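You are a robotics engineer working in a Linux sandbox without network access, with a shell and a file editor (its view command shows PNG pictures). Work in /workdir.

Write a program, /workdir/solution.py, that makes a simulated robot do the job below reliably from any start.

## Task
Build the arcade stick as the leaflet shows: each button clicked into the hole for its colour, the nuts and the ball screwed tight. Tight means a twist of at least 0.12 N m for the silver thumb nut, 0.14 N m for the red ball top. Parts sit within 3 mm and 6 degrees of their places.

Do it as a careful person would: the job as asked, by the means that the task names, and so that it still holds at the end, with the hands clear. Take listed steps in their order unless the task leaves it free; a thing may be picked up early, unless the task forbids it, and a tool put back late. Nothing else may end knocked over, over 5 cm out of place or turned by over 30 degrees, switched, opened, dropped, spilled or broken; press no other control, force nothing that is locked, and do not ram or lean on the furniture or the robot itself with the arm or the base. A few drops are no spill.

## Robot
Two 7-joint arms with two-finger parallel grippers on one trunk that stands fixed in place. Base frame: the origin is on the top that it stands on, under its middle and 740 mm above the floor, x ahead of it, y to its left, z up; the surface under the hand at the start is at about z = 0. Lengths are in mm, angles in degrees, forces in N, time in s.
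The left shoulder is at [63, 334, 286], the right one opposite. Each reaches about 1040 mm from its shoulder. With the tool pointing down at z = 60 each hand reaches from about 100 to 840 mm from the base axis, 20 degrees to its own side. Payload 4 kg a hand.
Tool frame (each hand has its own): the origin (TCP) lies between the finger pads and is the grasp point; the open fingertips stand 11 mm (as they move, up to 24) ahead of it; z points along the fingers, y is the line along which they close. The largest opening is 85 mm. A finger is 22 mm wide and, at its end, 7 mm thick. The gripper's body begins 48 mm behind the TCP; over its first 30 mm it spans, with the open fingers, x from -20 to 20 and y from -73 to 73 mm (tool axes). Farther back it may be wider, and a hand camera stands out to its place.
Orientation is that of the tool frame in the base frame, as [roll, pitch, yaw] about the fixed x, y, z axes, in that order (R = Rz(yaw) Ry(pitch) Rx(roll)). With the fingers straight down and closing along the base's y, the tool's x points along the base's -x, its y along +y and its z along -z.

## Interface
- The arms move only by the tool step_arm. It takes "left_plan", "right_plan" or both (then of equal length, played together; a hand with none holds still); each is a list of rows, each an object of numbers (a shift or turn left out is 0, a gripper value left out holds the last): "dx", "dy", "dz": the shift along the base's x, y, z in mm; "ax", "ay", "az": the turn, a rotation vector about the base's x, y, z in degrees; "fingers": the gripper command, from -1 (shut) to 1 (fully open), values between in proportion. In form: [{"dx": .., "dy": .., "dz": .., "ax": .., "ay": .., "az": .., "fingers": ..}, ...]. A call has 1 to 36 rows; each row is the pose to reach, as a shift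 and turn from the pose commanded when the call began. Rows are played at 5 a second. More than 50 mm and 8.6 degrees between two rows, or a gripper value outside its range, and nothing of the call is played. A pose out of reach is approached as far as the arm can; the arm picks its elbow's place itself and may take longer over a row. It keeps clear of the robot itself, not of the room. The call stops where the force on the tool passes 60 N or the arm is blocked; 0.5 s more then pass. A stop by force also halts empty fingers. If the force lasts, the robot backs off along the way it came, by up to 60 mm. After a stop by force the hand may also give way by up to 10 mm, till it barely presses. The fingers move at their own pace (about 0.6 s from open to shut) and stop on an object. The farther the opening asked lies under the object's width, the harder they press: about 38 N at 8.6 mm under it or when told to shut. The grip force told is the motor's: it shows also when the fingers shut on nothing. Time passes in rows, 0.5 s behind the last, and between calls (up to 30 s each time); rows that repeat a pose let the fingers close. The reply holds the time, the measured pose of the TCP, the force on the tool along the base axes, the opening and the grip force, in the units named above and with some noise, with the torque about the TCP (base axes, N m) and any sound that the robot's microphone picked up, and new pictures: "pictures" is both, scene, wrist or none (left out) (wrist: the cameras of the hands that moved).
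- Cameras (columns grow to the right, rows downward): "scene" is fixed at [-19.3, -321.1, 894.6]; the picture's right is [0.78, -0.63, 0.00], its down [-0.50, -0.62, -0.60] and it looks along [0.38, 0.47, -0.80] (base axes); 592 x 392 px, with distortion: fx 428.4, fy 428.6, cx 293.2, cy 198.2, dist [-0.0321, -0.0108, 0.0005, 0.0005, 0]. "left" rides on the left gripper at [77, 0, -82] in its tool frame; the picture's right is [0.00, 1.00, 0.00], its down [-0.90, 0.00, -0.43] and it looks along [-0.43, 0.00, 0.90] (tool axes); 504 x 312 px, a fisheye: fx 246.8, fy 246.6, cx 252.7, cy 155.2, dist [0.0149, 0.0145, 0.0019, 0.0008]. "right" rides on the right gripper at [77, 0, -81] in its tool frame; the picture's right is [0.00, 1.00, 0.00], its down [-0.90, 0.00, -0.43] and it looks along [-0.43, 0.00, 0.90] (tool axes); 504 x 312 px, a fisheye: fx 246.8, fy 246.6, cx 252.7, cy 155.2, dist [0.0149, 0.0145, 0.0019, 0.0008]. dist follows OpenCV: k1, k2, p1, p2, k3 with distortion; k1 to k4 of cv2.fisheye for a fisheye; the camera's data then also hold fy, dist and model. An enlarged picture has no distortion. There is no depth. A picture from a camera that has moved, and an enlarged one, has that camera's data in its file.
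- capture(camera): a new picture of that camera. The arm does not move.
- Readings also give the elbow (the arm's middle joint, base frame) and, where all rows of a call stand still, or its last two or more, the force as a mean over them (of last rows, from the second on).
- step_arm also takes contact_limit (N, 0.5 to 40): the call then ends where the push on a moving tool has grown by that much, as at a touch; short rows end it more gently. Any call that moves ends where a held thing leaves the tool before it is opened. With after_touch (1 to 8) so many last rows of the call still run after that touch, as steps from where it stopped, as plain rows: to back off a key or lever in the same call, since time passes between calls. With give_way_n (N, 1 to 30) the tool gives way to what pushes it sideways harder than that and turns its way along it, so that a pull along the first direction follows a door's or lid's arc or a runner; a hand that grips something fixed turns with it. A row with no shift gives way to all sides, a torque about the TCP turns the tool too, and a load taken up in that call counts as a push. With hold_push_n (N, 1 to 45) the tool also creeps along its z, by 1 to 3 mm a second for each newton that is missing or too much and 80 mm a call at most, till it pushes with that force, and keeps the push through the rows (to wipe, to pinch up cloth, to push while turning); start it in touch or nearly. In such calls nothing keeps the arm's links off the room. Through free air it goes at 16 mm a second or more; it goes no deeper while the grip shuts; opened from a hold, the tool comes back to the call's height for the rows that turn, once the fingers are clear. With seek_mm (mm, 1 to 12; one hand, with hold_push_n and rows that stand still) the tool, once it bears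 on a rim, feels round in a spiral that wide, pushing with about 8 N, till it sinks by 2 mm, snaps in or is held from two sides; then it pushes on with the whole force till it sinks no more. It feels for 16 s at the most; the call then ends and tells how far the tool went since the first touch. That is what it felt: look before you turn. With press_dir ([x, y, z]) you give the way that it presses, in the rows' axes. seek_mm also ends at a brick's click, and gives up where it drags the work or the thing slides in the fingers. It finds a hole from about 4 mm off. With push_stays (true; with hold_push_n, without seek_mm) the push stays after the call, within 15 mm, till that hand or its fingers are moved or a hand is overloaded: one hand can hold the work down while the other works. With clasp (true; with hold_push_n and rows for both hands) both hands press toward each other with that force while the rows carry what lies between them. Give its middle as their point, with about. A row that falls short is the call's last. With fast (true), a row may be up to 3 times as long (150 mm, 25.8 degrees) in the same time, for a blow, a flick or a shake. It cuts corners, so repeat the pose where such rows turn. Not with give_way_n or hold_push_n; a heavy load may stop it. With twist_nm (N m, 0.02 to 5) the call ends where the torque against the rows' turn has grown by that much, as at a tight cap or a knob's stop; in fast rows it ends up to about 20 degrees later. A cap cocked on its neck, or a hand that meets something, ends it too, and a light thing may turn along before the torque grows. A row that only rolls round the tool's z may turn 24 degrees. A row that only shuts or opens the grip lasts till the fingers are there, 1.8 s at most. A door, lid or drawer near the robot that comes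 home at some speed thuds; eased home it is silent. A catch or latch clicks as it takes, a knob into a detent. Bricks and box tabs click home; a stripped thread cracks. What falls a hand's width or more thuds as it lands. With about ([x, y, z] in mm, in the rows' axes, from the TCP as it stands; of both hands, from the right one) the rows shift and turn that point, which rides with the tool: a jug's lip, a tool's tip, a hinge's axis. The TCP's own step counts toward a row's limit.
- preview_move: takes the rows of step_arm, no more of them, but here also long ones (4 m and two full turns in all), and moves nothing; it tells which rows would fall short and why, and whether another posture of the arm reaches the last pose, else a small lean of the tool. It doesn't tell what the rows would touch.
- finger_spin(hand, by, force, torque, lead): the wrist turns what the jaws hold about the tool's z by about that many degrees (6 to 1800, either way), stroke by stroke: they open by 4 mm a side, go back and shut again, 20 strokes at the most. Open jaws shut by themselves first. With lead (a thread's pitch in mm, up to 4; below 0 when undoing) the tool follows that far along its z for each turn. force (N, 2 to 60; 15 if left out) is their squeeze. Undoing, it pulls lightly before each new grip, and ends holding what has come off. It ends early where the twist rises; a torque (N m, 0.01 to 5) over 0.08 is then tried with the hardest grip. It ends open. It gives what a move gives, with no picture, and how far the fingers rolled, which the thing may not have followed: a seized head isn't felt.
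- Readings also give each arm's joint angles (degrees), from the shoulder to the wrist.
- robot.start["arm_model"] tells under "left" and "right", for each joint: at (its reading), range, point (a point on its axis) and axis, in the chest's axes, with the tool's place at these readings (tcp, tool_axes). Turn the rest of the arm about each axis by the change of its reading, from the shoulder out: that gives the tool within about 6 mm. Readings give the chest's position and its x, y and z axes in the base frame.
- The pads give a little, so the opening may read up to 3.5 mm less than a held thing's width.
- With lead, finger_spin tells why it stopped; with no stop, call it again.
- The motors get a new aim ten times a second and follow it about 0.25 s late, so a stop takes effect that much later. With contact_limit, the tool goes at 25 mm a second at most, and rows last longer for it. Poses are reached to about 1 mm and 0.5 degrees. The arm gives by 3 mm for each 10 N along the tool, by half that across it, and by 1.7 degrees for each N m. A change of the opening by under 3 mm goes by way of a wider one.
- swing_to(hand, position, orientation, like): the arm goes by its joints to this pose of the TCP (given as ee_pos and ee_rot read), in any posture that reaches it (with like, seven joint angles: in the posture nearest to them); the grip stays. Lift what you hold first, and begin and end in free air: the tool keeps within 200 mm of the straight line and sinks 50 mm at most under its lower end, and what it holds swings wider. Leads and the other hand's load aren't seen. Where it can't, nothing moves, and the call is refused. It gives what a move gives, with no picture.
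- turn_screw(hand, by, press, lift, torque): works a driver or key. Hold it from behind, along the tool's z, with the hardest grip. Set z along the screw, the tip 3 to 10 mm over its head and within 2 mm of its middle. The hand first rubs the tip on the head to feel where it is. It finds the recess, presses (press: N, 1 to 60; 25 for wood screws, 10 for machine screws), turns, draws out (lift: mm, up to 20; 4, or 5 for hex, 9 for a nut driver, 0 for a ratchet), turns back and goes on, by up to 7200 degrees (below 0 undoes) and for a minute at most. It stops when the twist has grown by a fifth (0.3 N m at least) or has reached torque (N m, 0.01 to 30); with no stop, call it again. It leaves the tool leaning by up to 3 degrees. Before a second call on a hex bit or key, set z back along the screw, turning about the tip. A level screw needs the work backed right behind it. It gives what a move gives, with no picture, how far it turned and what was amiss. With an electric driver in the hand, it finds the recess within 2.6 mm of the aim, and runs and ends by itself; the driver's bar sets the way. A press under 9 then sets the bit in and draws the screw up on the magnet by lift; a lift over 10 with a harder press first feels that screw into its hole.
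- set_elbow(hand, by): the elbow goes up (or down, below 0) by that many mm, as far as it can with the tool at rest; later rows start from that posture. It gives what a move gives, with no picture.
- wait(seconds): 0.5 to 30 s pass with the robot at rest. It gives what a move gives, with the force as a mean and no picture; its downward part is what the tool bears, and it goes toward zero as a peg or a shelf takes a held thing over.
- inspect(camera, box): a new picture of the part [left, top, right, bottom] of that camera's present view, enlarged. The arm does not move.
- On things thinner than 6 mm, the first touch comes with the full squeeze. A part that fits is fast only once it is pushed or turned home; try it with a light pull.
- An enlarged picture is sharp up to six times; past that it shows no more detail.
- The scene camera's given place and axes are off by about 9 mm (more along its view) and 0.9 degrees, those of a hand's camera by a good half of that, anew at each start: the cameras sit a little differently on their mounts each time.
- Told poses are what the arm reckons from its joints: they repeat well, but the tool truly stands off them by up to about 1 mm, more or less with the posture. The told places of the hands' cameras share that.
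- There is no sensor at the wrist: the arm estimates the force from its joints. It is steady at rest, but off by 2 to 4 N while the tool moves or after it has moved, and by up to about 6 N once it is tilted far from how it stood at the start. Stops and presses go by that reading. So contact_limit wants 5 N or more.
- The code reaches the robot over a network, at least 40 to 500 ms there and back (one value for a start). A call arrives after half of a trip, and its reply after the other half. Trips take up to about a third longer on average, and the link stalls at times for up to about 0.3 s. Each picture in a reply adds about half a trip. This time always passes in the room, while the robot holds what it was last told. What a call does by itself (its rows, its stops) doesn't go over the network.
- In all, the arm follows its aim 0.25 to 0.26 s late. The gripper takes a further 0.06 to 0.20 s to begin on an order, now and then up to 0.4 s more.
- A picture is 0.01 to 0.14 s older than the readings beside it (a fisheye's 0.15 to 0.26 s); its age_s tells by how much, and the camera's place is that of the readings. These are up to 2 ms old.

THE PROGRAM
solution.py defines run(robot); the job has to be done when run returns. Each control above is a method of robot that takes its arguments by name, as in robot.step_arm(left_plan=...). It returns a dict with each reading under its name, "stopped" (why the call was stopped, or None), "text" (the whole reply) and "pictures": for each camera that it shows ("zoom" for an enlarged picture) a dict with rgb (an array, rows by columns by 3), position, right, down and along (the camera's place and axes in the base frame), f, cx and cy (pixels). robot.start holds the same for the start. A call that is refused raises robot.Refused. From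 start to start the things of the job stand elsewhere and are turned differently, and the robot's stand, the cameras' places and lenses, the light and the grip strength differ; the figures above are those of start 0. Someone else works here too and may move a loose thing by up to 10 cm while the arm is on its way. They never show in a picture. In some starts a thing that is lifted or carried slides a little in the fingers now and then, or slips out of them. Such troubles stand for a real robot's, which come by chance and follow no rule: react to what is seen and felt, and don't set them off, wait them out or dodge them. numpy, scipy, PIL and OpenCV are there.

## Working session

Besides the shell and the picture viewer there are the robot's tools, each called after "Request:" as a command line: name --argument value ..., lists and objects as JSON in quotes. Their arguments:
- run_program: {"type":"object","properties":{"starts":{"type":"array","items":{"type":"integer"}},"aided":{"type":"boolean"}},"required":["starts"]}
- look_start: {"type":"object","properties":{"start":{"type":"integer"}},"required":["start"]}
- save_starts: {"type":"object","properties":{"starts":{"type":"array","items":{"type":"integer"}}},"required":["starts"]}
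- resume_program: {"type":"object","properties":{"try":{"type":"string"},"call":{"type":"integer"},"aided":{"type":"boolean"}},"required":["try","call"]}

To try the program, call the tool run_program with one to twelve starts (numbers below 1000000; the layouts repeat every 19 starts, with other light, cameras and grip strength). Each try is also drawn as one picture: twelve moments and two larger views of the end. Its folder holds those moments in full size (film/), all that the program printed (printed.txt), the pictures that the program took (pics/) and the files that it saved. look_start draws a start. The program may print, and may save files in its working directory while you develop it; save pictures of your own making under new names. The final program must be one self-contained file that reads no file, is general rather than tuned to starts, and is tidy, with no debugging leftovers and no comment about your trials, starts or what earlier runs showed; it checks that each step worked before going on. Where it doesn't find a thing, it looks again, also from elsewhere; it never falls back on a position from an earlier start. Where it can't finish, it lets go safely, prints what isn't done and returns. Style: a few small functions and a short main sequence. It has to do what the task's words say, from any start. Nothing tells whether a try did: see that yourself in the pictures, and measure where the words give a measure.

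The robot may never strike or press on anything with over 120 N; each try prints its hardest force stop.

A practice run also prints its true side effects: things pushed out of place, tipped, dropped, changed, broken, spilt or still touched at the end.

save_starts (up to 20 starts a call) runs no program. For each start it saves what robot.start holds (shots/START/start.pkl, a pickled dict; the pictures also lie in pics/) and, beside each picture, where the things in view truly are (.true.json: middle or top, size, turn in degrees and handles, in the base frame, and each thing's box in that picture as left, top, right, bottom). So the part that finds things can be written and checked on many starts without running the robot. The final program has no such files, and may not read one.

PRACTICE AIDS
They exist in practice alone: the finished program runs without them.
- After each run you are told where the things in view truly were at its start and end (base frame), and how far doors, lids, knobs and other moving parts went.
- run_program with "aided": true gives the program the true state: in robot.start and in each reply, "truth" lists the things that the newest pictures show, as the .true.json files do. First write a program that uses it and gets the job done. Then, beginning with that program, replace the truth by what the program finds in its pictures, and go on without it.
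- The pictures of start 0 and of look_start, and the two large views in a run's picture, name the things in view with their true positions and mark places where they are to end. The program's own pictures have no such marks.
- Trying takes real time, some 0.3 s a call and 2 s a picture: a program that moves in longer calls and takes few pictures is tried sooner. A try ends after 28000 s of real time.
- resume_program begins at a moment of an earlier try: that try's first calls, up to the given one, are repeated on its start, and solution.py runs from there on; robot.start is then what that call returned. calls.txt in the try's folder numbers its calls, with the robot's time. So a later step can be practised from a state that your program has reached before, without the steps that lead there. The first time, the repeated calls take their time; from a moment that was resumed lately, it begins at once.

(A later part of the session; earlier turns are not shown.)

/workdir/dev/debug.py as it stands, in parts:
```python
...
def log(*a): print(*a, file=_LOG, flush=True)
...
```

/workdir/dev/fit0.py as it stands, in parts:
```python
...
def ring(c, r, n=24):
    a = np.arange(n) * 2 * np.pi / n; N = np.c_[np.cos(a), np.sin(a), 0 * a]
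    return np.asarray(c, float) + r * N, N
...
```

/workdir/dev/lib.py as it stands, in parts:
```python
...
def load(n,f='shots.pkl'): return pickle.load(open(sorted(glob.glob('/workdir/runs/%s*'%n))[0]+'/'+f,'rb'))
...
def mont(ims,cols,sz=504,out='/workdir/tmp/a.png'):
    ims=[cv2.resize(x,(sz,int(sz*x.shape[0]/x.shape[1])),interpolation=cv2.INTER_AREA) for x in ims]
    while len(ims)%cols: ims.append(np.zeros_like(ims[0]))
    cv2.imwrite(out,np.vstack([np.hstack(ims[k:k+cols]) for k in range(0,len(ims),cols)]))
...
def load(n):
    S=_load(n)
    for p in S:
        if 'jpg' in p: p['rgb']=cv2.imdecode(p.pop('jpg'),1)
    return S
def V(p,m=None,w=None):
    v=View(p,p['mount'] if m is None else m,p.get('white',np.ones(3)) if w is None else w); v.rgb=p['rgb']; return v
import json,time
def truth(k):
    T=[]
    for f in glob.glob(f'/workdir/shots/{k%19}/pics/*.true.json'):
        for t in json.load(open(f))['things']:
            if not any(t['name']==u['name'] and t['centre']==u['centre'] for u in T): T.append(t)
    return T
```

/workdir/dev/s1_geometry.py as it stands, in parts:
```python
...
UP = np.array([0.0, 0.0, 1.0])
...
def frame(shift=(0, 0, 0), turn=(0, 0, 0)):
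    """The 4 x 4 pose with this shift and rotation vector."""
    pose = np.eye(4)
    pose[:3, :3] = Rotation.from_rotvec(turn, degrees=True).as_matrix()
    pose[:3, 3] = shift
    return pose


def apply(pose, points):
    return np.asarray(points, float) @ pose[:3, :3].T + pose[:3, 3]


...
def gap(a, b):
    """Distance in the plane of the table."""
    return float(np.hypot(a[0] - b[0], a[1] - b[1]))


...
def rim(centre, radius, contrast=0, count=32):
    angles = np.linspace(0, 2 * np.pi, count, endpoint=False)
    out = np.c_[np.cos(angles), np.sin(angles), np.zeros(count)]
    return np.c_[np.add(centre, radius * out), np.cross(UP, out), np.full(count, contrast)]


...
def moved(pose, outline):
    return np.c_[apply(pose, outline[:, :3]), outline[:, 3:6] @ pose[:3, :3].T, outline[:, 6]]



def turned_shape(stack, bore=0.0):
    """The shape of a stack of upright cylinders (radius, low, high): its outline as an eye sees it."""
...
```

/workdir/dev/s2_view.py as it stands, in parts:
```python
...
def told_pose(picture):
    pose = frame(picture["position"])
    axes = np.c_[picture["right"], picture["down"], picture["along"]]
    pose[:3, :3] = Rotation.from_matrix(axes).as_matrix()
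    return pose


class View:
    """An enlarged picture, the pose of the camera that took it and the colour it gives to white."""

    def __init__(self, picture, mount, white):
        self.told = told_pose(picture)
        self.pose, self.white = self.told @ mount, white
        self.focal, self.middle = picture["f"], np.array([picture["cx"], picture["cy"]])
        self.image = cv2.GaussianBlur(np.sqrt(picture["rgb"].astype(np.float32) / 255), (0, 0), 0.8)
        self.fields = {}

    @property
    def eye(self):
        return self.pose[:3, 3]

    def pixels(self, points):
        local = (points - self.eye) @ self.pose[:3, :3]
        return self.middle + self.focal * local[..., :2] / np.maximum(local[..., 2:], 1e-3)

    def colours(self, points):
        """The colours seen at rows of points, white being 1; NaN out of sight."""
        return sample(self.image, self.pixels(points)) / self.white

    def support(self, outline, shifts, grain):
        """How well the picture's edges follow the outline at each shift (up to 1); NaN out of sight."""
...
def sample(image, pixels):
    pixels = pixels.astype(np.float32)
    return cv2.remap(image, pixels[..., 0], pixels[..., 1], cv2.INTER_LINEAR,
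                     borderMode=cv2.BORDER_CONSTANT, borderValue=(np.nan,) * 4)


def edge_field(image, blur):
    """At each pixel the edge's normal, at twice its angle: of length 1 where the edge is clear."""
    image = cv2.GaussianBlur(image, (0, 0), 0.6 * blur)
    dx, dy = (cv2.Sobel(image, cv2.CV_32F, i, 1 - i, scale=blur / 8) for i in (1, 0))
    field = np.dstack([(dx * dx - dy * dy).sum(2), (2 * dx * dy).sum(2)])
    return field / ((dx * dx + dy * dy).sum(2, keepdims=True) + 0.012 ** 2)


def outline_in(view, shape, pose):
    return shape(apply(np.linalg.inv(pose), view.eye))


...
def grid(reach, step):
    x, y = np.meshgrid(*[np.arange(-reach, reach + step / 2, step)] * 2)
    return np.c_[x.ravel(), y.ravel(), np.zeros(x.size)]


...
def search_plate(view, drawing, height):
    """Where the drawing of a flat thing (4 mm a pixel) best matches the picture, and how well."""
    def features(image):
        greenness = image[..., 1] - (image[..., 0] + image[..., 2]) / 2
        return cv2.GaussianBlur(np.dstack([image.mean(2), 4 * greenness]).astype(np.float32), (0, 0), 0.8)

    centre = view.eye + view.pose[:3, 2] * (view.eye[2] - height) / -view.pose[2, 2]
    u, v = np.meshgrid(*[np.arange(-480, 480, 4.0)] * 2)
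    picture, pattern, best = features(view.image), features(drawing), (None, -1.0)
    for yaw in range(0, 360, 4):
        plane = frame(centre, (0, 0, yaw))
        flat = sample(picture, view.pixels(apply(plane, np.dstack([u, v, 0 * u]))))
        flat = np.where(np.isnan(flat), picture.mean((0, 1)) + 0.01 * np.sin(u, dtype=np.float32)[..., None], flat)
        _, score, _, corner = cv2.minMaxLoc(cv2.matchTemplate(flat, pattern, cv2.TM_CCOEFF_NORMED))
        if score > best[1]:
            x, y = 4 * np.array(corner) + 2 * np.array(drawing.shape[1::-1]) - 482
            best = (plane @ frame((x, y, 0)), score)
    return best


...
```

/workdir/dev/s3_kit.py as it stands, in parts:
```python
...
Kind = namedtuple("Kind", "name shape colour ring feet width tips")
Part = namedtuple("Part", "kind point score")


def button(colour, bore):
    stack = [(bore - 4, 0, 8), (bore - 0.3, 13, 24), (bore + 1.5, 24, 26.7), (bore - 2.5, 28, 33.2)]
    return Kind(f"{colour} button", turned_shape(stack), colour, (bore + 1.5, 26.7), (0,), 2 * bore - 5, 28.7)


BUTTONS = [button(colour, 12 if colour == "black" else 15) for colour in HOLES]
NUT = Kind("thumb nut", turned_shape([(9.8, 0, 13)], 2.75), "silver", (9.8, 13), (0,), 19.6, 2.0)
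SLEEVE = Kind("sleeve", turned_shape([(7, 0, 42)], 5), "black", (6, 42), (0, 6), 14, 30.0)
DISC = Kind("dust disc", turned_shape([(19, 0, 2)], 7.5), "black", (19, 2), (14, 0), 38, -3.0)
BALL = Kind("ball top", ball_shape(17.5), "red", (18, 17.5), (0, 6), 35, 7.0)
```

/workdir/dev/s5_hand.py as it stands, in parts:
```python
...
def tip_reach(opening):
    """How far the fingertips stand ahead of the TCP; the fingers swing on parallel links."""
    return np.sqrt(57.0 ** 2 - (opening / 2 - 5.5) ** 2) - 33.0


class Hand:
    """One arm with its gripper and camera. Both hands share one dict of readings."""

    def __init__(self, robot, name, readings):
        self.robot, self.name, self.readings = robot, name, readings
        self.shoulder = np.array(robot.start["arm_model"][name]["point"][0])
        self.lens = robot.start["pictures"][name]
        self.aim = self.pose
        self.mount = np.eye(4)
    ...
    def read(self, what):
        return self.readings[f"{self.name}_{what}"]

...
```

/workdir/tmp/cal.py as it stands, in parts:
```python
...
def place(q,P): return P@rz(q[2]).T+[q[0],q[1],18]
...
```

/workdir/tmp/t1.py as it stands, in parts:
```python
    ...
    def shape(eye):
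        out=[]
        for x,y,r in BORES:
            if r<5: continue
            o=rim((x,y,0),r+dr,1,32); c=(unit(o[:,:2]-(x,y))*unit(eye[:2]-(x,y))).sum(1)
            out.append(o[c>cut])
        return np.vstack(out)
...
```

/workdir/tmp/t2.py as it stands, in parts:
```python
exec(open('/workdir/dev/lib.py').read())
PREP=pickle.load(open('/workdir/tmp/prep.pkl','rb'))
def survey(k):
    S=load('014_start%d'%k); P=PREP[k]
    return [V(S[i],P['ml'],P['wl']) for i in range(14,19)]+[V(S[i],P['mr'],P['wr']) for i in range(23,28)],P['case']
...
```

View /workdir/tmp/a.png

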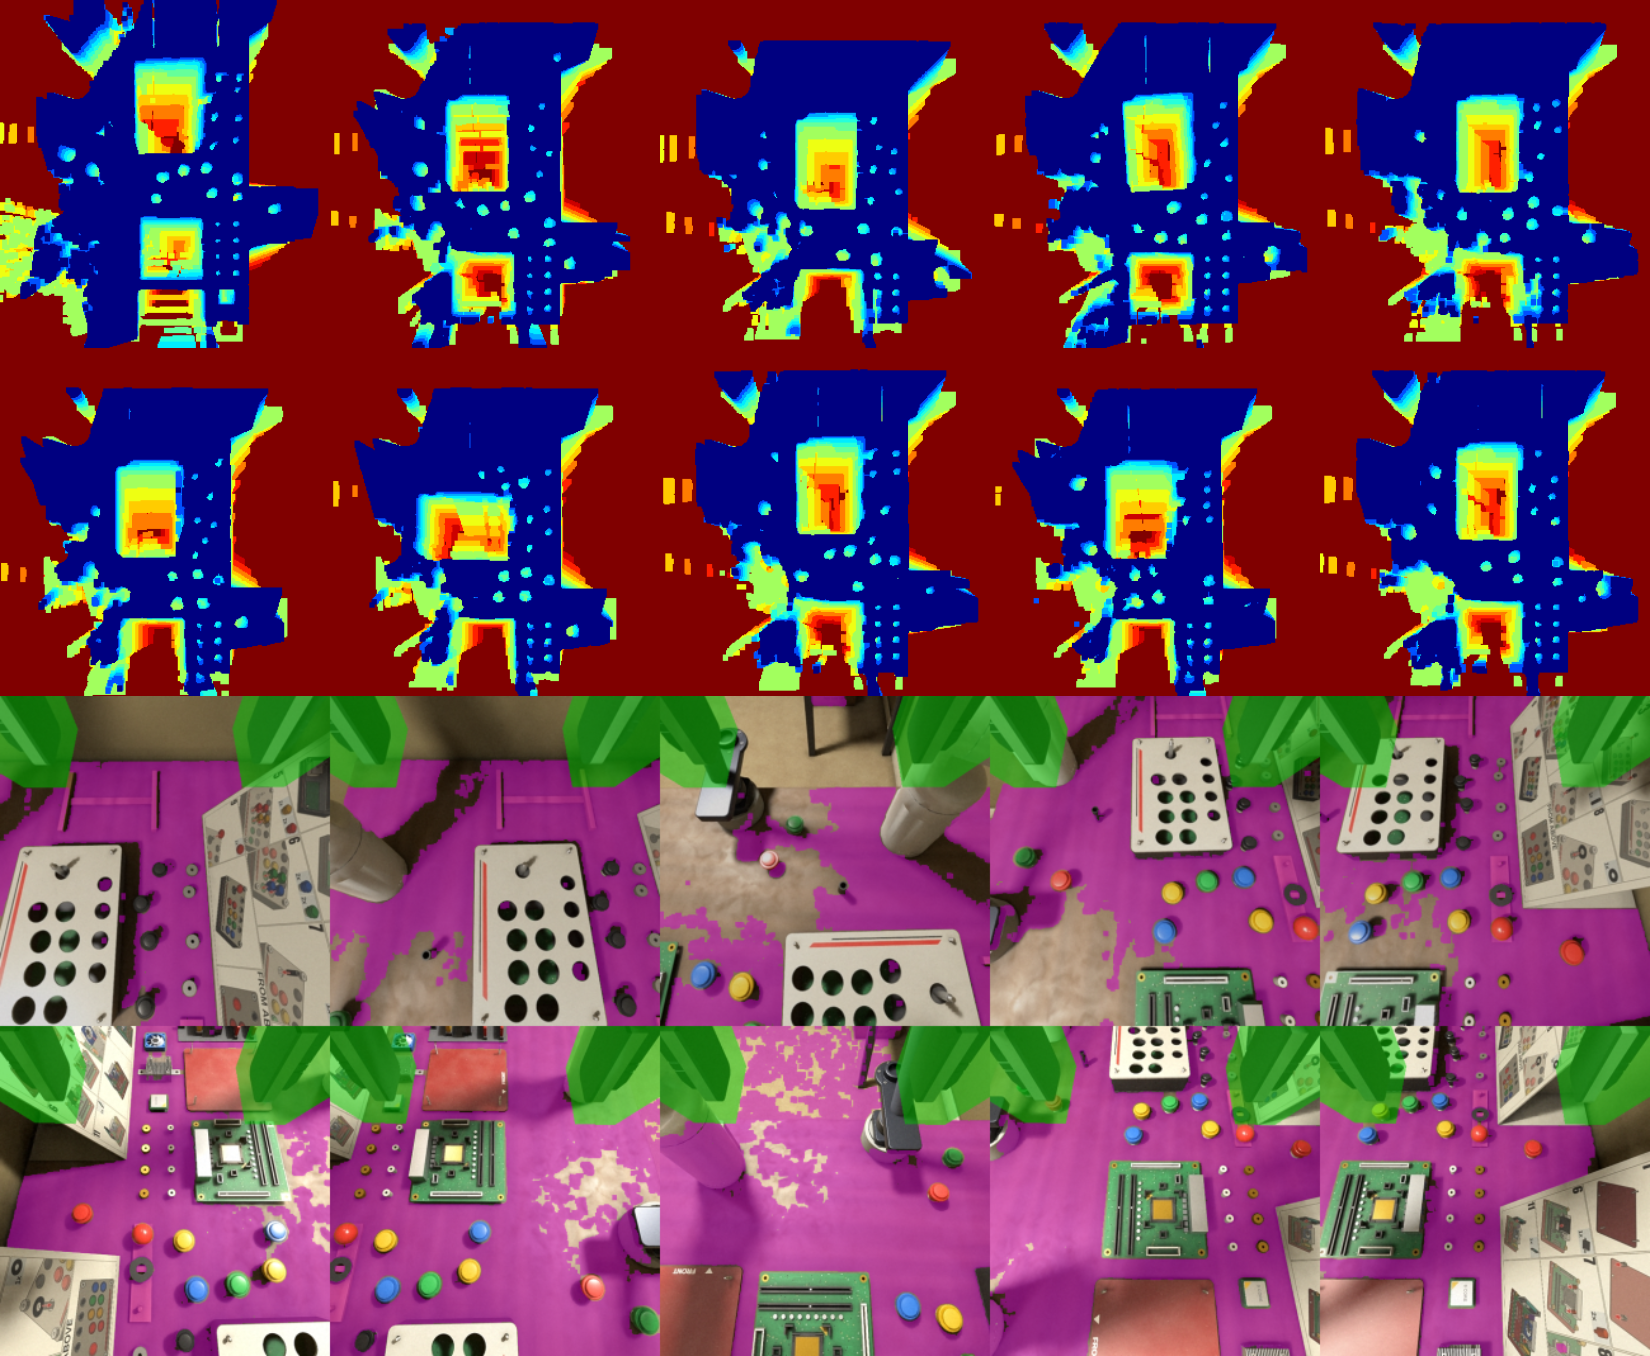

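```bash
cd /workdir; python3 - <<'E'
s=open('dev/s2_view.py').read()
s=s.replace('''    """An enlarged picture, the pose of the camera that took it and the colour it gives to white."""

    def __init__(self, picture, mount, white):
        self.told = told_pose(picture)
        self.pose, self.white = self.told @ mount, white
        self.focal, self.middle = picture["f"], np.array([picture["cx"], picture["cy"]])
        self.image = cv2.GaussianBlur(np.sqrt(picture["rgb"].astype(np.float32) / 255), (0, 0), 0.8)
        self.fields = {}
''','''    """An enlarged picture with the fingers blanked out, and the camera's pose and white level."""

    def __init__(self, picture, mount, white, fingers):
        self.told = told_pose(picture)
        self.pose, self.white = self.told @ mount, white
        self.focal, self.middle = picture["f"], np.array([picture["cx"], picture["cy"]])
        self.image = cv2.GaussianBlur(np.sqrt(picture["rgb"].astype(np.float32) / 255), (0, 0), 0.8)
        self.fields = {}
        for corners in fingers:
            cv2.fillConvexPoly(self.image, cv2.convexHull(self.pixels(corners).astype(np.int32)), (np.nan,) * 3)
''')
s=s.replace("picture.mean((0, 1))","np.nanmean(picture, (0, 1))")
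open('dev/s2_view.py','w').write(s)
s=open('dev/s3_kit.py').read()
s=s.replace('Part = namedtuple("Part", "kind point score")\n','Part = namedtuple("Part", "kind point")\n')
s=s.replace('''    return Kind(f"{colour} button", turned_shape(stack), colour, (bore''','''    return Kind(f"{colour} button", turned_shape(stack), colour.replace("black", "grey"), (bore''')
s=s.replace('"silver"','"grey"').replace('5), "black"','5), "grey"')
s=s.replace('(6, 42), (0, 6)','(6, 42), (3,)').replace('(18, 17.5), (0, 6)','(18, 17.5), (3,)')
open('dev/s3_kit.py','w').write(s)
s=open('dev/lib.py').read()
s=s.replace("p.get('white',np.ones(3)) if w is None else w)","p.get('white',np.ones(3)) if w is None else w,[apply(p['tool'],f) for f in finger_corners(p['opening'])])")
open('dev/lib.py','w').write(s)
s=open('dev/s5_hand.py').read()
s=s.replace('''class Hand:''','''def finger_corners(opening):
    """The corners of each finger in the tool's frame."""
    profile = [(12, 0, 0), (12, 9, 0), (12, 0, 38), (18, 36, 55)]
    return [[(x, side * (opening / 2 + out), tip_reach(opening) + 1 - up) for half, out, up in profile
             for x in (-half, half)] for side in (1, -1)]


class Hand:''')
open('dev/s5_hand.py','w').write(s)
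E
cat > dev/s4_table.py <<'E'

# ---------------------------------------------------------------- the table

CELL = 1.5
CELLS = np.dstack([*np.meshgrid(np.arange(-150, 780, CELL), np.arange(-420, 560, CELL))] + [np.zeros((654, 620))])
TINTS = {"grey": (0, 0), "wood": (0.3, 0.3), "red": (0.9, 0.05), "yellow": (0.2, 1.1),
         "green": (-0.9, 0.55), "blue": (-0.6, -0.55)}


def tint(colours):
    """The logarithms of red over green and of green over blue."""
    return -2 * np.diff(np.log(colours + 0.02), axis=-1)


def colour_of(views, kind, point):
    radius, height = kind.ring
    spots = np.vstack([rim(point + height * UP, share * radius)[:, :3] for share in (0.55, 0.8)])
    seen = np.ma.masked_invalid(np.vstack([tint(view.colours(spots[None])[0]) for view in views]))
    middle = np.ma.median(seen, 0).filled(TINTS["wood"])
    return min(TINTS, key=lambda name: gap(TINTS[name], middle)), middle


def ring_fit(view, radius, height):
    """How well a level ring fits the picture over each cell, give or take a cell."""
    span = int(radius / CELL) + 2
    x, y = np.meshgrid(*[CELL * np.arange(-span, span + 1)] * 2)
    weight = np.exp(-((np.hypot(x, y) - radius) / CELL) ** 2)
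    field = np.nan_to_num(edge_field(sample(view.image, view.pixels(CELLS + height * UP)), 1))
    fit = sum(cv2.filter2D(field[..., i], -1, weight * wave(2 * np.arctan2(y, x)))
              for i, wave in enumerate((np.cos, np.sin)))
    return cv2.dilate(fit / weight.sum(), np.ones((3, 3)))


def rings(views, radius, height):
    """The places where at least two views show this ring."""
    fits = np.sort([ring_fit(view, radius, height) for view in views], 0)
    fit = cv2.GaussianBlur(fits[-2:].mean(0), (0, 0), 1)
    return CELLS[(fit == cv2.dilate(fit, np.ones((15, 15)))) & (fit > 0.45)]


def likeness(views, kind, point):
    """How well the better half of the views that show this place agree with the kind's shape."""
    pose = frame(point)
    scores = [view.support(moved(pose, outline_in(view, kind.shape, pose)), grid(2, 1), 1).max() for view in views]
    scores = sorted(filter(np.isfinite, scores), reverse=True) + [0, 0]
    return np.mean(scores[:max(2, (len(scores) - 1) // 2)])
E
cat > tmp/t4.py <<'E'
exec(open('/workdir/tmp/t2.py').read().split("if __name__")[0])
for k in map(int,sys.argv[1:]):
    views,case=survey(k); T=truth(k); t0=time.time(); line=[]
    for kind,n in [(NUT,4),(BUTTONS[0],4)]+[(b,2) for b in BUTTONS[1:]]+[(SLEEVE,1),(DISC,1),(BALL,1)]:
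        rows=[]
        for foot in kind.feet:
          for pt in rings(views,kind.ring[0],kind.ring[1]+foot)+foot*UP:
            if (np.abs(apply(np.linalg.inv(case),pt)[:2])<(130,90)).all(): continue
            c,m=colour_of(views,kind,pt)
            if c!=kind.colour: continue
            nm=''.join([t['name'][:3] for t in T if gap(t['centre'],pt)<6])
            rows.append((likeness(views,kind,pt),nm or '(%d,%d)'%(pt[0],pt[1]),m))
        rows.sort(key=lambda r:-r[0])
        line.append(kind.name[:5]+' '+' '.join('%d%s'%(100*s,nm)+('|' if i==n-1 else '') for i,(s,nm,m) in enumerate(rows[:n+(2 if kind is BALL else 1)]))+(' t%.2f'%max(m.sum() for s,nm,m in rows[:n]) if kind.colour=='grey' else ''))
    print(k,'%.0fs'%(time.time()-t0),'; '.join(line))
E
(python3 tmp/t4.py 19 20 22 23 24 > tmp/o1 &  python3 tmp/t4.py 25 26 27 28 30 > tmp/o2; wait; cat tmp/o1 tmp/o2)
```

```text
19 8s thumb 90sil 84sil 84sil 82sil| 60(96,-28) t0.05; black 71(415,195) 70(466,126) 67(109,205) 53(484,387)| 50(235,-7) t0.19; red b 82red 77(462,-123)| 77red; yello 84yel 46(297,-246)|; green 84gre 83gre|; blue  86blu 85blu|; sleev 79lev| 49(408,-219) t0.03; dust  77dus| 64dus t-0.01; ball  87(463,-121)| 86red 80red
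20 8s thumb 90sil 89sil 89sil 86sil| 58(193,-144) t0.05; black 70(441,-7) 66(448,78) 65(145,90) 65(450,216)| 51sil t-0.05; red b 79(420,-87) 71red|; yello 88yel; green 81gre 80gre|; blue  81blu 77blu|; sleev 70lev| 47(255,-336) t-0.02; dust  74dus| 65(514,-90) t0.00; ball  89(420,-85)| 84red 74red
22 8s thumb 90sil 89sil 84sil 84sil| 60(145,-135) t0.06; black 74(153,108) 71(507,151) 70(457,94) 67(178,189)| 43(501,244) t-0.03; red b 84red 81red| 75(508,-105); yello 86yel 48(348,-243)|; green 83gre 83gre|; blue  80blu 79blu|; sleev 79lev| 50(154,103) t0.21; dust  74dus| 71dus t0.08; ball  88red| 87(510,-103) 86red
23 8s thumb 87sil 86sil 84sil 83sil| 60(462,-171) t0.04; black 69(469,117) 64(438,55) 61(460,202) 55(136,168)| 54(199,9) t-0.06; red b 83red 79(442,-75)| 76red; yello 86yel; green 84gre 81gre|; blue  86blu 84blu|; sleev 75lev| 55(136,165) t-0.03; dust  78dus| 70dus t-0.02; ball  90(444,-73)| 88red 85red
24 8s thumb 84sil 84sil 84sil 83sil| 56(462,-207) t0.06; black 71(466,334) 68(448,142) 64(451,225) 59(438,277)| 44sil t0.01; red b 84red 82red| 75(510,0); yello 87yel 84yel|; green 83gre 74gre|; blue  87blu 85blu|; sleev 78lev| 51(576,76) t0.16; dust  82dus| 66dus t0.02; ball  90(513,1)| 88red 83red
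25 9s thumb 90sil 89sil 88sil 85sil| 62(189,-145) t0.04; black 72(441,138) 72(126,93) 71(399,-25) 69(465,232)| 69blu t-0.02; red b 84red 80(421,-162)| 79red; yello 87yel 81yel|; green 80gre 78gre|; blue  88blu; sleev 82lev| 54(355,-216) t0.13; dust  75dus| 60blu t0.02; ball  92(421,-160)| 87red 75red
26 8s thumb 90sil 89sil 89sil 85sil| 64(130,-157) t0.04; black 70(409,-6) 69(409,72) 69(340,166) 66(277,198)| 51sil t-0.04; red b 83red 82red| 76(400,-142); yello 85yel 85yel|; green 82gre 76gre|; blue  87blu 83blu|; sleev 77lev| 50(403,-312) t0.10; dust  74dus| 64(468,-99) t0.01; ball  91(400,-141)| 87red 82red
27 8s thumb 86sil 86sil 84sil 79sil| 59(105,-18) t0.05; black 71(480,99) 71(442,13) 67(178,247) 64(442,253)| 57(199,-43) t-0.05; red b 81red 80(405,-112)|; yello 85yel 81yel| 43(348,-244); green 83gre 80gre| 27(354,-202); blue  85blu 83blu|; sleev 81lev| 50(441,10) t0.11; dust  79dus| 67(508,-36) t-0.02; ball  90(406,-112)| 85red
28 8s thumb 89sil 88sil 85sil 84sil| 60(181,-115) t0.03; black 71(310,-73) 70blu 68(399,69) 67(388,120)| 63(390,195) t-0.06; red b 80red 76red| 76(462,-151); yello 82yel 78yel| 41(295,-294); green 79gre 78gre|; blue  87blu; sleev 82lev| 53(355,-217) t0.10; dust  75dus| 67dus t-0.00; ball  90(462,-150)| 85red 85red
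30 8s thumb 87sil 86sil 84sil 83sil| 61(201,-120) t0.08; black 70(508,69) 69(171,99) 66blu 66(450,96)| 65(447,160) t-0.07; red b 84red 79red| 77(511,-99); yello 83yel 82yel| 46(348,-243); green 83gre 79gre|; blue  85blu 82blu|; sleev 77lev| 50(466,-220) t0.07; dust  76dus| 66dus t-0.00; ball  90red| 89(513,-99) 85red
```

```bash
cd /workdir; cat > tmp/t5.py <<'E'
exec(open('/workdir/tmp/t2.py').read().split("if __name__")[0])
ims=[]
for k,kind,pt in ((19,BUTTONS[0],(236,-9,0)),(23,BUTTONS[0],(136,168,0)),(19,BUTTONS[0],(415,195,0)),(19,BALL,(464,-122,3)),(19,BUTTONS[1],(106,-22,0))):
    views,case=survey(k); pose=frame(pt); row_=[]
    for v in views:
        s=v.support(moved(pose,outline_in(v,kind.shape,pose)),grid(2,1),1).max()
        c=v.pixels(np.add(pt,(0,0,20.))); im=cv2.getRectSubPix(v.rgb[:,:,::-1].copy(),(56,56),tuple(c)); im=cv2.resize(im,(168,168),interpolation=cv2.INTER_CUBIC)
        if np.isfinite(s): cv2.putText(im,'%.2f'%s,(3,15),0,0.5,(0,255,255),1)
        else: im[:]=0
        ims.append(im)
mont(ims,10,168)
E
python3 tmp/t5.py
```

```text
(no output)
```

View /workdir/tmp/a.png

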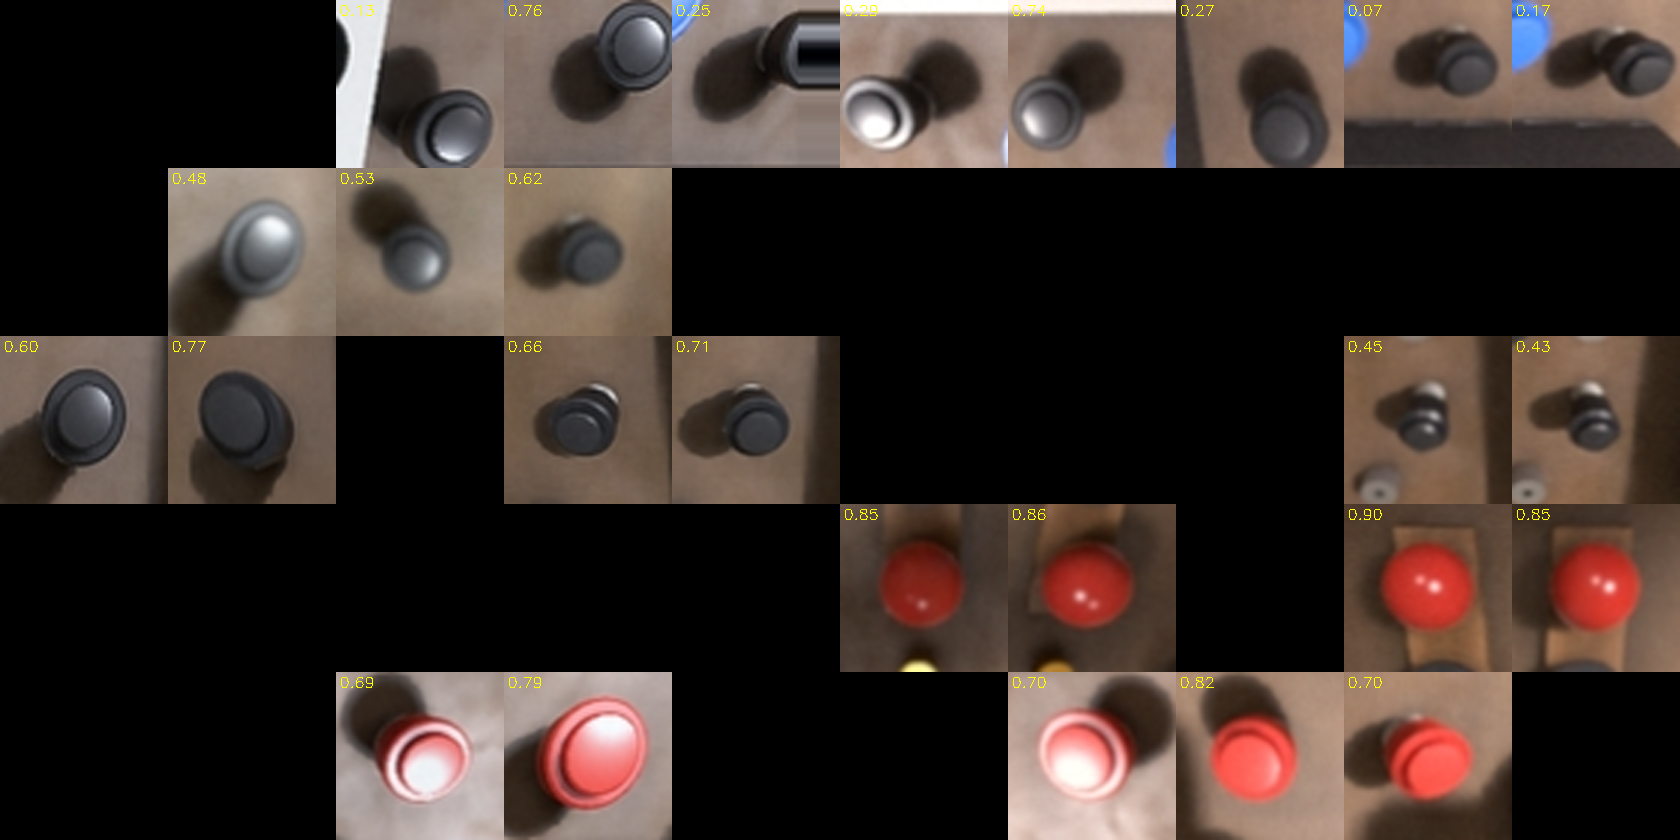

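```bash
cd /workdir; python3 - <<'E'
s=open('dev/s4_table.py').read()
a=s.index('def colour_of'); b=s.index('def ring_fit')
s=s[:a]+'''def colour_of(views, kind, point):
    """The colour of the top of a part at this place. Glare pales it, so a true colour counts treble."""
    radius, height = kind.ring
    spots = np.vstack([rim(point + height * UP, share * radius)[:, :3] for share in (0.55, 0.8)])
    seen = np.vstack([tint(view.colours(spots[None])[0]) for view in views])
    seen = seen[np.isfinite(seen[:, 0]), None]
    votes = np.bincount(np.linalg.norm(seen - list(TINTS.values()), axis=2).argmin(1), minlength=len(TINTS))
    return list(TINTS)[np.argmax(votes * [1, 1, 3, 3, 3, 3])],votes/max(votes.sum(),1)


'''+s[b:]
s=s.replace("np.ones((15, 15))","np.ones((7, 7))")
open('dev/s4_table.py','w').write(s)
E
cat > tmp/t4.py <<'E'
exec(open('/workdir/tmp/t2.py').read().split("if __name__")[0])
PAR={'thumb nut':.86,'black button':.68,'sleeve':.78,'dust disc':.76,'ball top':.9}
for k in map(int,sys.argv[1:]):
    views,case=survey(k); T=truth(k); t0=time.time(); line=[]; rows=[]; cache={}
    KS=[(NUT,4),(BUTTONS[0],4)]+[(b,2) for b in BUTTONS[1:]]+[(SLEEVE,1),(DISC,1),(BALL,1)]
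    for kind,n in KS:
        for foot in kind.feet:
          key=(kind.ring[0],kind.ring[1]+foot)
          if key not in cache: cache[key]=rings(views,*key)
          for pt in cache[key]+foot*UP:
            if (np.abs(apply(np.linalg.inv(case),pt)[:2])<(130,90)).all(): continue
            c,m=colour_of(views,kind,pt)
            if c!=kind.colour: continue
            nm=''.join([t['name'][:3] for t in T if gap(t['centre'],pt)<6])
            rows.append((likeness(views,kind,pt)/PAR.get(kind.name,.83),nm or '(%d,%d)'%(pt[0],pt[1]),m,kind,pt))
    rows.sort(key=lambda r:-r[0]); keep=[]
    for r in rows:
        if all(gap(r[4],q[4])>22 for q in keep): keep.append(r)
    for kind,n in KS:
        rs=[r for r in keep if r[3] is kind]
        line.append(kind.name[:5]+' '+' '.join('%d%s'%(100*r[0],r[1])+('|' if i==n-1 else '') for i,r in enumerate(rs[:n+1]))+(' w%.2f'%max(r[2][1] for r in rs[:n]) if kind.colour=='grey' else ''))
    print(k,'%.0fs'%(time.time()-t0),'; '.join(line))
E
(python3 tmp/t4.py 19 20 22 23 24 > tmp/o1 &  python3 tmp/t4.py 25 26 27 28 30 > tmp/o2; wait; cat tmp/o1 tmp/o2)
```

```text
19 6s thumb 104sil 98sil 98sil 95sil| 64(295,-288) w0.00; black 105(415,195) 104(466,126) 99(109,205) 94(222,-19)| 61(246,-9) w0.00; red b 99red 92red| 71(126,-10); yello 101yel 100yel| 75(177,-79); green 101gre 100gre|; blue  104blu 102blu| 80(132,91); sleev 102lev| 62(408,-219) w0.05; dust  102dus| 69(435,-375) w0.01; ball  97(463,-121)| 59(363,-12)
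20 6s thumb 105sil 104sil 104sil 100sil| 64(463,-342) w0.00; black 103(441,-7) 97(448,78) 97(145,90) 95(450,216)| 61(219,-46) w0.00; red b 84red 80(127,-138)| 66(219,-118); yello 106yel 95yel| 72(145,-19); green 98gre 97gre| 37(402,-214); blue  98blu 93blu|; sleev 90lev| 61(255,-336) w0.00; dust  97dus| 53(414,-252) w0.01; ball  99(420,-85)| 94red
22 6s thumb 104sil 103sil 98sil 97sil| 69(462,-171) w0.00; black 109(153,108) 105(507,151) 103(457,94) 99(178,189)| 46(403,-213) w0.01; red b 101red 98red|; yello 103yel 96yel| 81(171,-112); green 100gre 100gre|; blue  97blu 96blu|; sleev 101lev| 64(577,-6) w0.27; dust  98dus| w0.00; ball  97(510,-103)| 45(292,-70)
23 6s thumb 101sil 100sil 98sil 97sil| 69(462,-171) w0.00; black 101(469,117) 94(438,55) 90(460,202) 81(136,168)| 80(141,4) w0.00; red b 100red; yello 103yel 93yel| 49(346,-243); green 101gre 98gre| 59(399,-31); blue  104blu 102blu| 39(466,-1); sleev 96lev| 65(466,-220) w0.00; dust  103dus| w0.00; ball  100(444,-73)| 94red
24 6s thumb 98sil 98sil 98sil 97sil| 65(462,-207) w0.00; black 104(466,334) 100(448,142) 94(451,225) 88(438,277)| 62(352,-184) w0.02; red b 101red 98red| 65(138,88); yello 105yel 102yel| 53(346,-145); green 100gre 89gre| 52(387,79); blue  105blu 103blu|; sleev 100lev| 66(576,76) w0.19; dust  108dus| 65(487,-276) w0.00; ball  100(513,1)|
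25 6s thumb 104sil 104sil 102sil 99sil| 65(297,-255) w0.00; black 107(441,138) 106(126,93) 104(399,-25) 102(465,232)| 85(118,-154) w0.02; red b 101red 96red|; yello 105yel 98yel| 54(294,-294); green 96gre 94gre|; blue  106blu 93blu|; sleev 105lev| 70(355,-216) w0.27; dust  99dus| 67(438,-420) w0.00; ball  102(421,-160)| 63(135,-58)
26 6s thumb 105sil 103sil 103sil 99sil| 63(358,-213) w0.00; black 104(409,-6) 101(409,72) 101(340,166) 97(277,198)| 68(228,-142) w0.00; red b 100red 99red| 67(183,-72); yello 103yel 102yel| 52(297,-291); green 99gre 91gre|; blue  105blu 100blu|; sleev 99lev| 64(403,-312) w0.10; dust  98dus| 67(436,-420) w0.00; ball  101(400,-141)|
27 6s thumb 100sil 100sil 97sil 92sil| 62(256,-319) w0.00; black 105(480,99) 104(442,13) 99(178,247) 94(442,253)| 45(402,-217) w0.00; red b 98red 82red| 68(69,-66); yello 103yel 98yel| 52(348,-244); green 100gre 96gre| 69(133,1); blue  103blu 100blu| 74(199,-48); sleev 103lev| 64(577,-6) w0.15; dust  104dus| w0.00; ball  100(406,-112)|
28 6s thumb 104sil 102sil 99sil 98sil| 64(205,-370) w0.00; black 105(310,-73) 101(399,69) 99(388,120) 93(390,195)| 80(94,-211) w0.00; red b 97red 73(210,-91)|; yello 99yel 94yel| 70(157,0); green 95gre 94gre| 37(303,-252); blue  105blu 77blu|; sleev 105lev| 62(420,-312) w0.11; dust  98dus| 62(436,-420) w0.01; ball  100(462,-150)| 94red
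30 6s thumb 102sil 100sil 98sil 97sil| 62(460,-172) w0.00; black 103(508,69) 102(171,99) 97(450,96) 95(447,160)| 83(168,-51) w0.00; red b 101red 95red| 51(424,-75); yello 100yel 99yel| 56(348,-243); green 100gre 95gre| 67(226,-96); blue  103blu 99blu|; sleev 99lev| 64(466,-220) w0.00; dust  101dus| 34(487,-390) w0.00; ball  99(513,-99)|
```

```bash
cd /workdir; grep -v "^left_\|^right_\|^chest\|^time" runs/012_start0/log.txt | cut -c1-330 | sed -n 8,34p; echo; grep -v "^left_\|^right_\|^chest\|^time" runs/013_start0/log.txt | cut -c1-300 | grep -i "spin\|twist\|roll\|heard\|contact\|touch" | head -20; python3 - <<'E'
import pickle
s=pickle.load(open('/workdir/shots/0/start.pkl','rb'))
print(s['arm_model']['left'])
for k in range(19):
    s=pickle.load(open(f'/workdir/shots/{k}/start.pkl','rb')); print(k,s['left_ee_pos'],s['right_ee_pos'],s['left_ee_rot'][2],s['right_ee_rot'][2],[round(x) for x in s['left_elbow']],s['arm_model']['left']['point'][0],s['chest position'])
E
```

```text
#6 move r t 144.8 [440.1, 64.5, 25.7] [180.0, 0.2, 179.8] F [-0.8, -1.1, -0.9] w 36.4 0.1 e [316, -127, 552] j7 124  
#7 grip r t 145.9 [440.1, 64.6, 25.6] [180.0, 0.2, -179.7] F [-0.9, -0.3, -1.2] w 19.2 37.7 e [316, -128, 552] j7 124  
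#8 shot 1 look
#9 move<shift r t 147.7 [440.0, 64.2, 115.7] [180.0, 0.2, -179.7] F [-0.4, -0.2, -2.5] w 19.2 37.4 e [288, -155, 593] j7 126  
#10 shot 2 look
#11 move r t 149.0 [343.9, 32.3, 102.8] [-180.0, 0.1, 179.8] F [-1.0, -0.6, -1.9] w 19.2 38.0 e [242, -171, 630] j7 118  
#13 shot 3 look
#14 move r t 151.5 [344.1, 32.7, 92.4] [-180.0, 0.0, 179.8] F [-1.5, -1.2, -0.9] w 19.2 37.8 e [247, -166, 625] j7 118  
#15 shot 4 look
#16 move r t 154.4 [344.5, 32.6, 82.3] [-180.0, 0.0, 179.7] F [-0.7, -1.0, -0.9] w 19.2 37.6 e [249, -160, 621] j7 118 stopped in row 11 (right hand): the force on the tool changed by as much as was asked; the commanded pose now  {'stopped in row 11 (right hand)': "the force on the tool changed by as much as was asked; the comma
#17 shot 5 look
#18  r t 155.7 [344.5, 32.6, 82.2] [-180.0, 0.0, 179.8] F [-2.2, -3.2, 7.1] w 19.2 37.9 e [249, -160, 621] j7 118  
right joints allow a turn about the tool's z of: [360.0, -100.0]
#19  r t 219.3 [343.4, 32.5, 80.3] [179.8, 0.4, -130.7] F [-0.5, 0.5, -2.3] w 29.6 0.1 e [122, -54, 597] j7 -150  {'fingers rolled': 1030.0, 'strokes': 6}
fingers rolled: 1030.0
strokes: 6
#20 shot 6 look
#21  r t 289.9 [342.9, 32.7, 78.7] [-179.9, 0.8, -160.7] F [-2.1, -0.6, -1.1] w 29.6 0.1 e [101, -35, 583] j7 -175  {'fingers rolled': 930.0, 'strokes': 6}
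fingers rolled: 930.0
strokes: 6
#22 shot 7 look
#23  r t 326.5 [342.8, 32.3, 78.4] [179.8, -0.4, 25.4] F [-2.1, -1.6, -1.8] w 29.6 0.1 e [222, -139, 624] j7 -29 the twist at the wrist rose to the torque asked for {'fingers rolled': 219.0, 'strokes': 4}
fingers rolled: 219.0
strokes: 4
stopped: the twist at the wrist rose to the torque asked for
#24 shot 8 look
#25 move<shift r t 328.1 [342.6, 32.5, 158.4] [179.8, -0.5, 25.4] F [-1.6, -0.1, -1.2] w 29.6 0.1 e [194, -176, 654] j7 -28  

#53  r t 268.2 [264.4, 223.3, 122.1] [179.6, 0.5, -120.3] F [-1.4, 0.4, -1.9] w 50.7 0.0 e [89, -9, 556] j7 -171  {'fingers rolled': 1020.0, 'strokes': 6}
fingers rolled: 1020.0
#55  r t 327.8 [264.1, 224.0, 120.8] [-179.4, 0.5, -110.4] F [-0.6, -0.4, -1.8] w 50.7 0.0 e [96, -12, 560] j7 -164  {'fingers rolled': 710.0, 'strokes': 5}
fingers rolled: 710.0
#57  r t 381.2 [263.8, 224.1, 121.1] [179.4, -0.5, 61.6] F [-0.2, -0.7, -2.4] w 51.2 0.1 e [202, -53, 569] j7 -16 the twist at the wrist rose to the torque asked for {'fingers rolled': 424.0, 'strokes': 5}
fingers rolled: 424.0
stopped: the twist at the wrist rose to the torque asked for
{'at': [36.12, 30.45, 64.44, 83.59, -27.42, 82.98, -151.5], 'range': [[-175.0, 175.0], [-126.0, 126.0], [-175.0, 175.0], [2.0, 145.0], [-175.0, 175.0], [-117.0, 117.0], [-175.0, 175.0]], 'point': [[60.0, 330.0, -128.3], [63.2, 334.3, 0.0], [153.1, 276.6, 181.4], [241.6, 208.6, 359.8], [425.8, 302.1, 331.7], [518.4, 352.0, 318.9], [518.6, 352.0, 151.4]], 'axis': [[0.0, 0.0, -1.0], [0.5895, 0.8078, 0.0], [0.4094, -0.2987, 0.8621], [-0.3739, 0.8069, 0.4572], [0.8727, 0.473, -0.121], [-0.4765, 0.8792, 0.0001], [0.001, 0.0007, -1.0]], 'slides': [False, False, False, False, False, False, False], 'tcp': [518.8, 352.1, 9.4], 'tool_axes': [[-1.0, 0.0008, -0.001], [0.0008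, 1.0, 0.0007], [0.001, 0.0007, -1.0]]}
0 [518.6, 352.2, 295.2] [449.8, -95.8, 281.8] 180.0 180.0 [241, 209, 646] [60.0, 330.0, -128.3] [0.1, 0.1, 285.9]
1 [420.4, 184.8, 302.7] [440.7, -131.0, 266.3] 180.0 -180.0 [166, 350, 693] [60.0, 330.0, -128.3] [-0.0, 0.1, 285.9]
2 [493.3, 387.6, 270.4] [450.0, -95.6, 317.2] 180.0 -180.0 [249, 198, 638] [60.0, 330.0, -128.3] [-0.0, -0.1, 286.0]
3 [439.2, 319.9, 291.2] [436.1, -145.1, 353.2] -179.8 179.9 [237, 81, 575] [60.0, 330.0, -128.3] [0.1, -0.0, 285.9]
4 [470.9, 270.0, 312.0] [450.1, -92.4, 317.3] 179.8 -179.9 [188, 392, 682] [60.0, 330.0, -128.3] [-0.0, -0.1, 285.8]
5 [482.8, 416.8, 261.1] [457.2, -54.9, 272.7] 180.0 180.0 [233, 248, 660] [60.0, 330.0, -128.3] [0.0, -0.3, 285.8]
6 [432.9, 154.4, 344.5] [434.0, -152.7, 256.6] 180.0 -179.9 [172, 326, 691] [60.0, 330.0, -128.3] [0.2, -0.0, 285.8]
7 [416.3, 194.8, 326.1] [432.9, -155.0, 348.0] 180.0 -179.9 [150, 351, 696] [60.0, 330.0, -128.3] [0.1, -0.1, 285.8]
8 [472.8, 344.4, 315.0] [447.7, -106.8, 282.2] 180.0 180.0 [193, 205, 665] [60.0, 330.0, -128.3] [0.2, -0.2, 285.9]
9 [395.4, 234.6, 300.6] [374.4, -34.6, 310.1] -180.0 -179.9 [124, 366, 700] [60.0, 330.0, -128.3] [-0.0, 0.0, 285.7]
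10 [533.5, 504.5, 254.3] [376.2, 7.7, 295.5] -179.9 -179.9 [300, 306, 631] [60.0, 330.0, -128.3] [0.1, -0.0, 285.7]
11 [405.2, 216.7, 343.5] [450.7, -90.8, 287.8] -179.7 -179.9 [123, 346, 702] [60.0, 330.0, -128.3] [0.0, -0.1, 285.8]
12 [511.8, 361.9, 287.8] [436.3, -145.1, 311.2] -179.9 180.0 [241, 209, 646] [60.0, 330.0, -128.3] [-0.1, -0.0, 285.8]
13 [448.1, 438.8, 310.0] [375.4, 20.0, 353.6] 180.0 -180.0 [197, 257, 677] [60.0, 330.0, -128.3] [0.2, -0.1, 285.7]
14 [401.2, 224.6, 298.9] [424.4, -176.9, 276.3] 180.0 180.0 [126, 345, 701] [60.0, 330.0, -128.3] [-0.0, -0.0, 285.7]
15 [370.7, 468.1, 358.4] [372.9, 51.2, 270.4] 179.9 179.8 [88, 336, 706] [60.0, 330.0, -128.3] [0.1, 0.1, 285.8]
16 [484.2, 246.9, 278.1] [366.1, -85.6, 349.8] -179.9 -180.0 [214, 384, 674] [60.0, 330.0, -128.3] [-0.0, -0.1, 285.8]
17 [421.5, 342.9, 270.8] [451.3, -88.3, 307.0] 180.0 -179.9 [132, 313, 700] [60.0, 330.0, -128.3] [-0.1, 0.1, 285.8]
18 [518.4, 404.6, 282.9] [366.1, -86.3, 340.2] 180.0 180.0 [233, 297, 668] [60.0, 330.0, -128.3] [-0.1, 0.0, 285.7]
```

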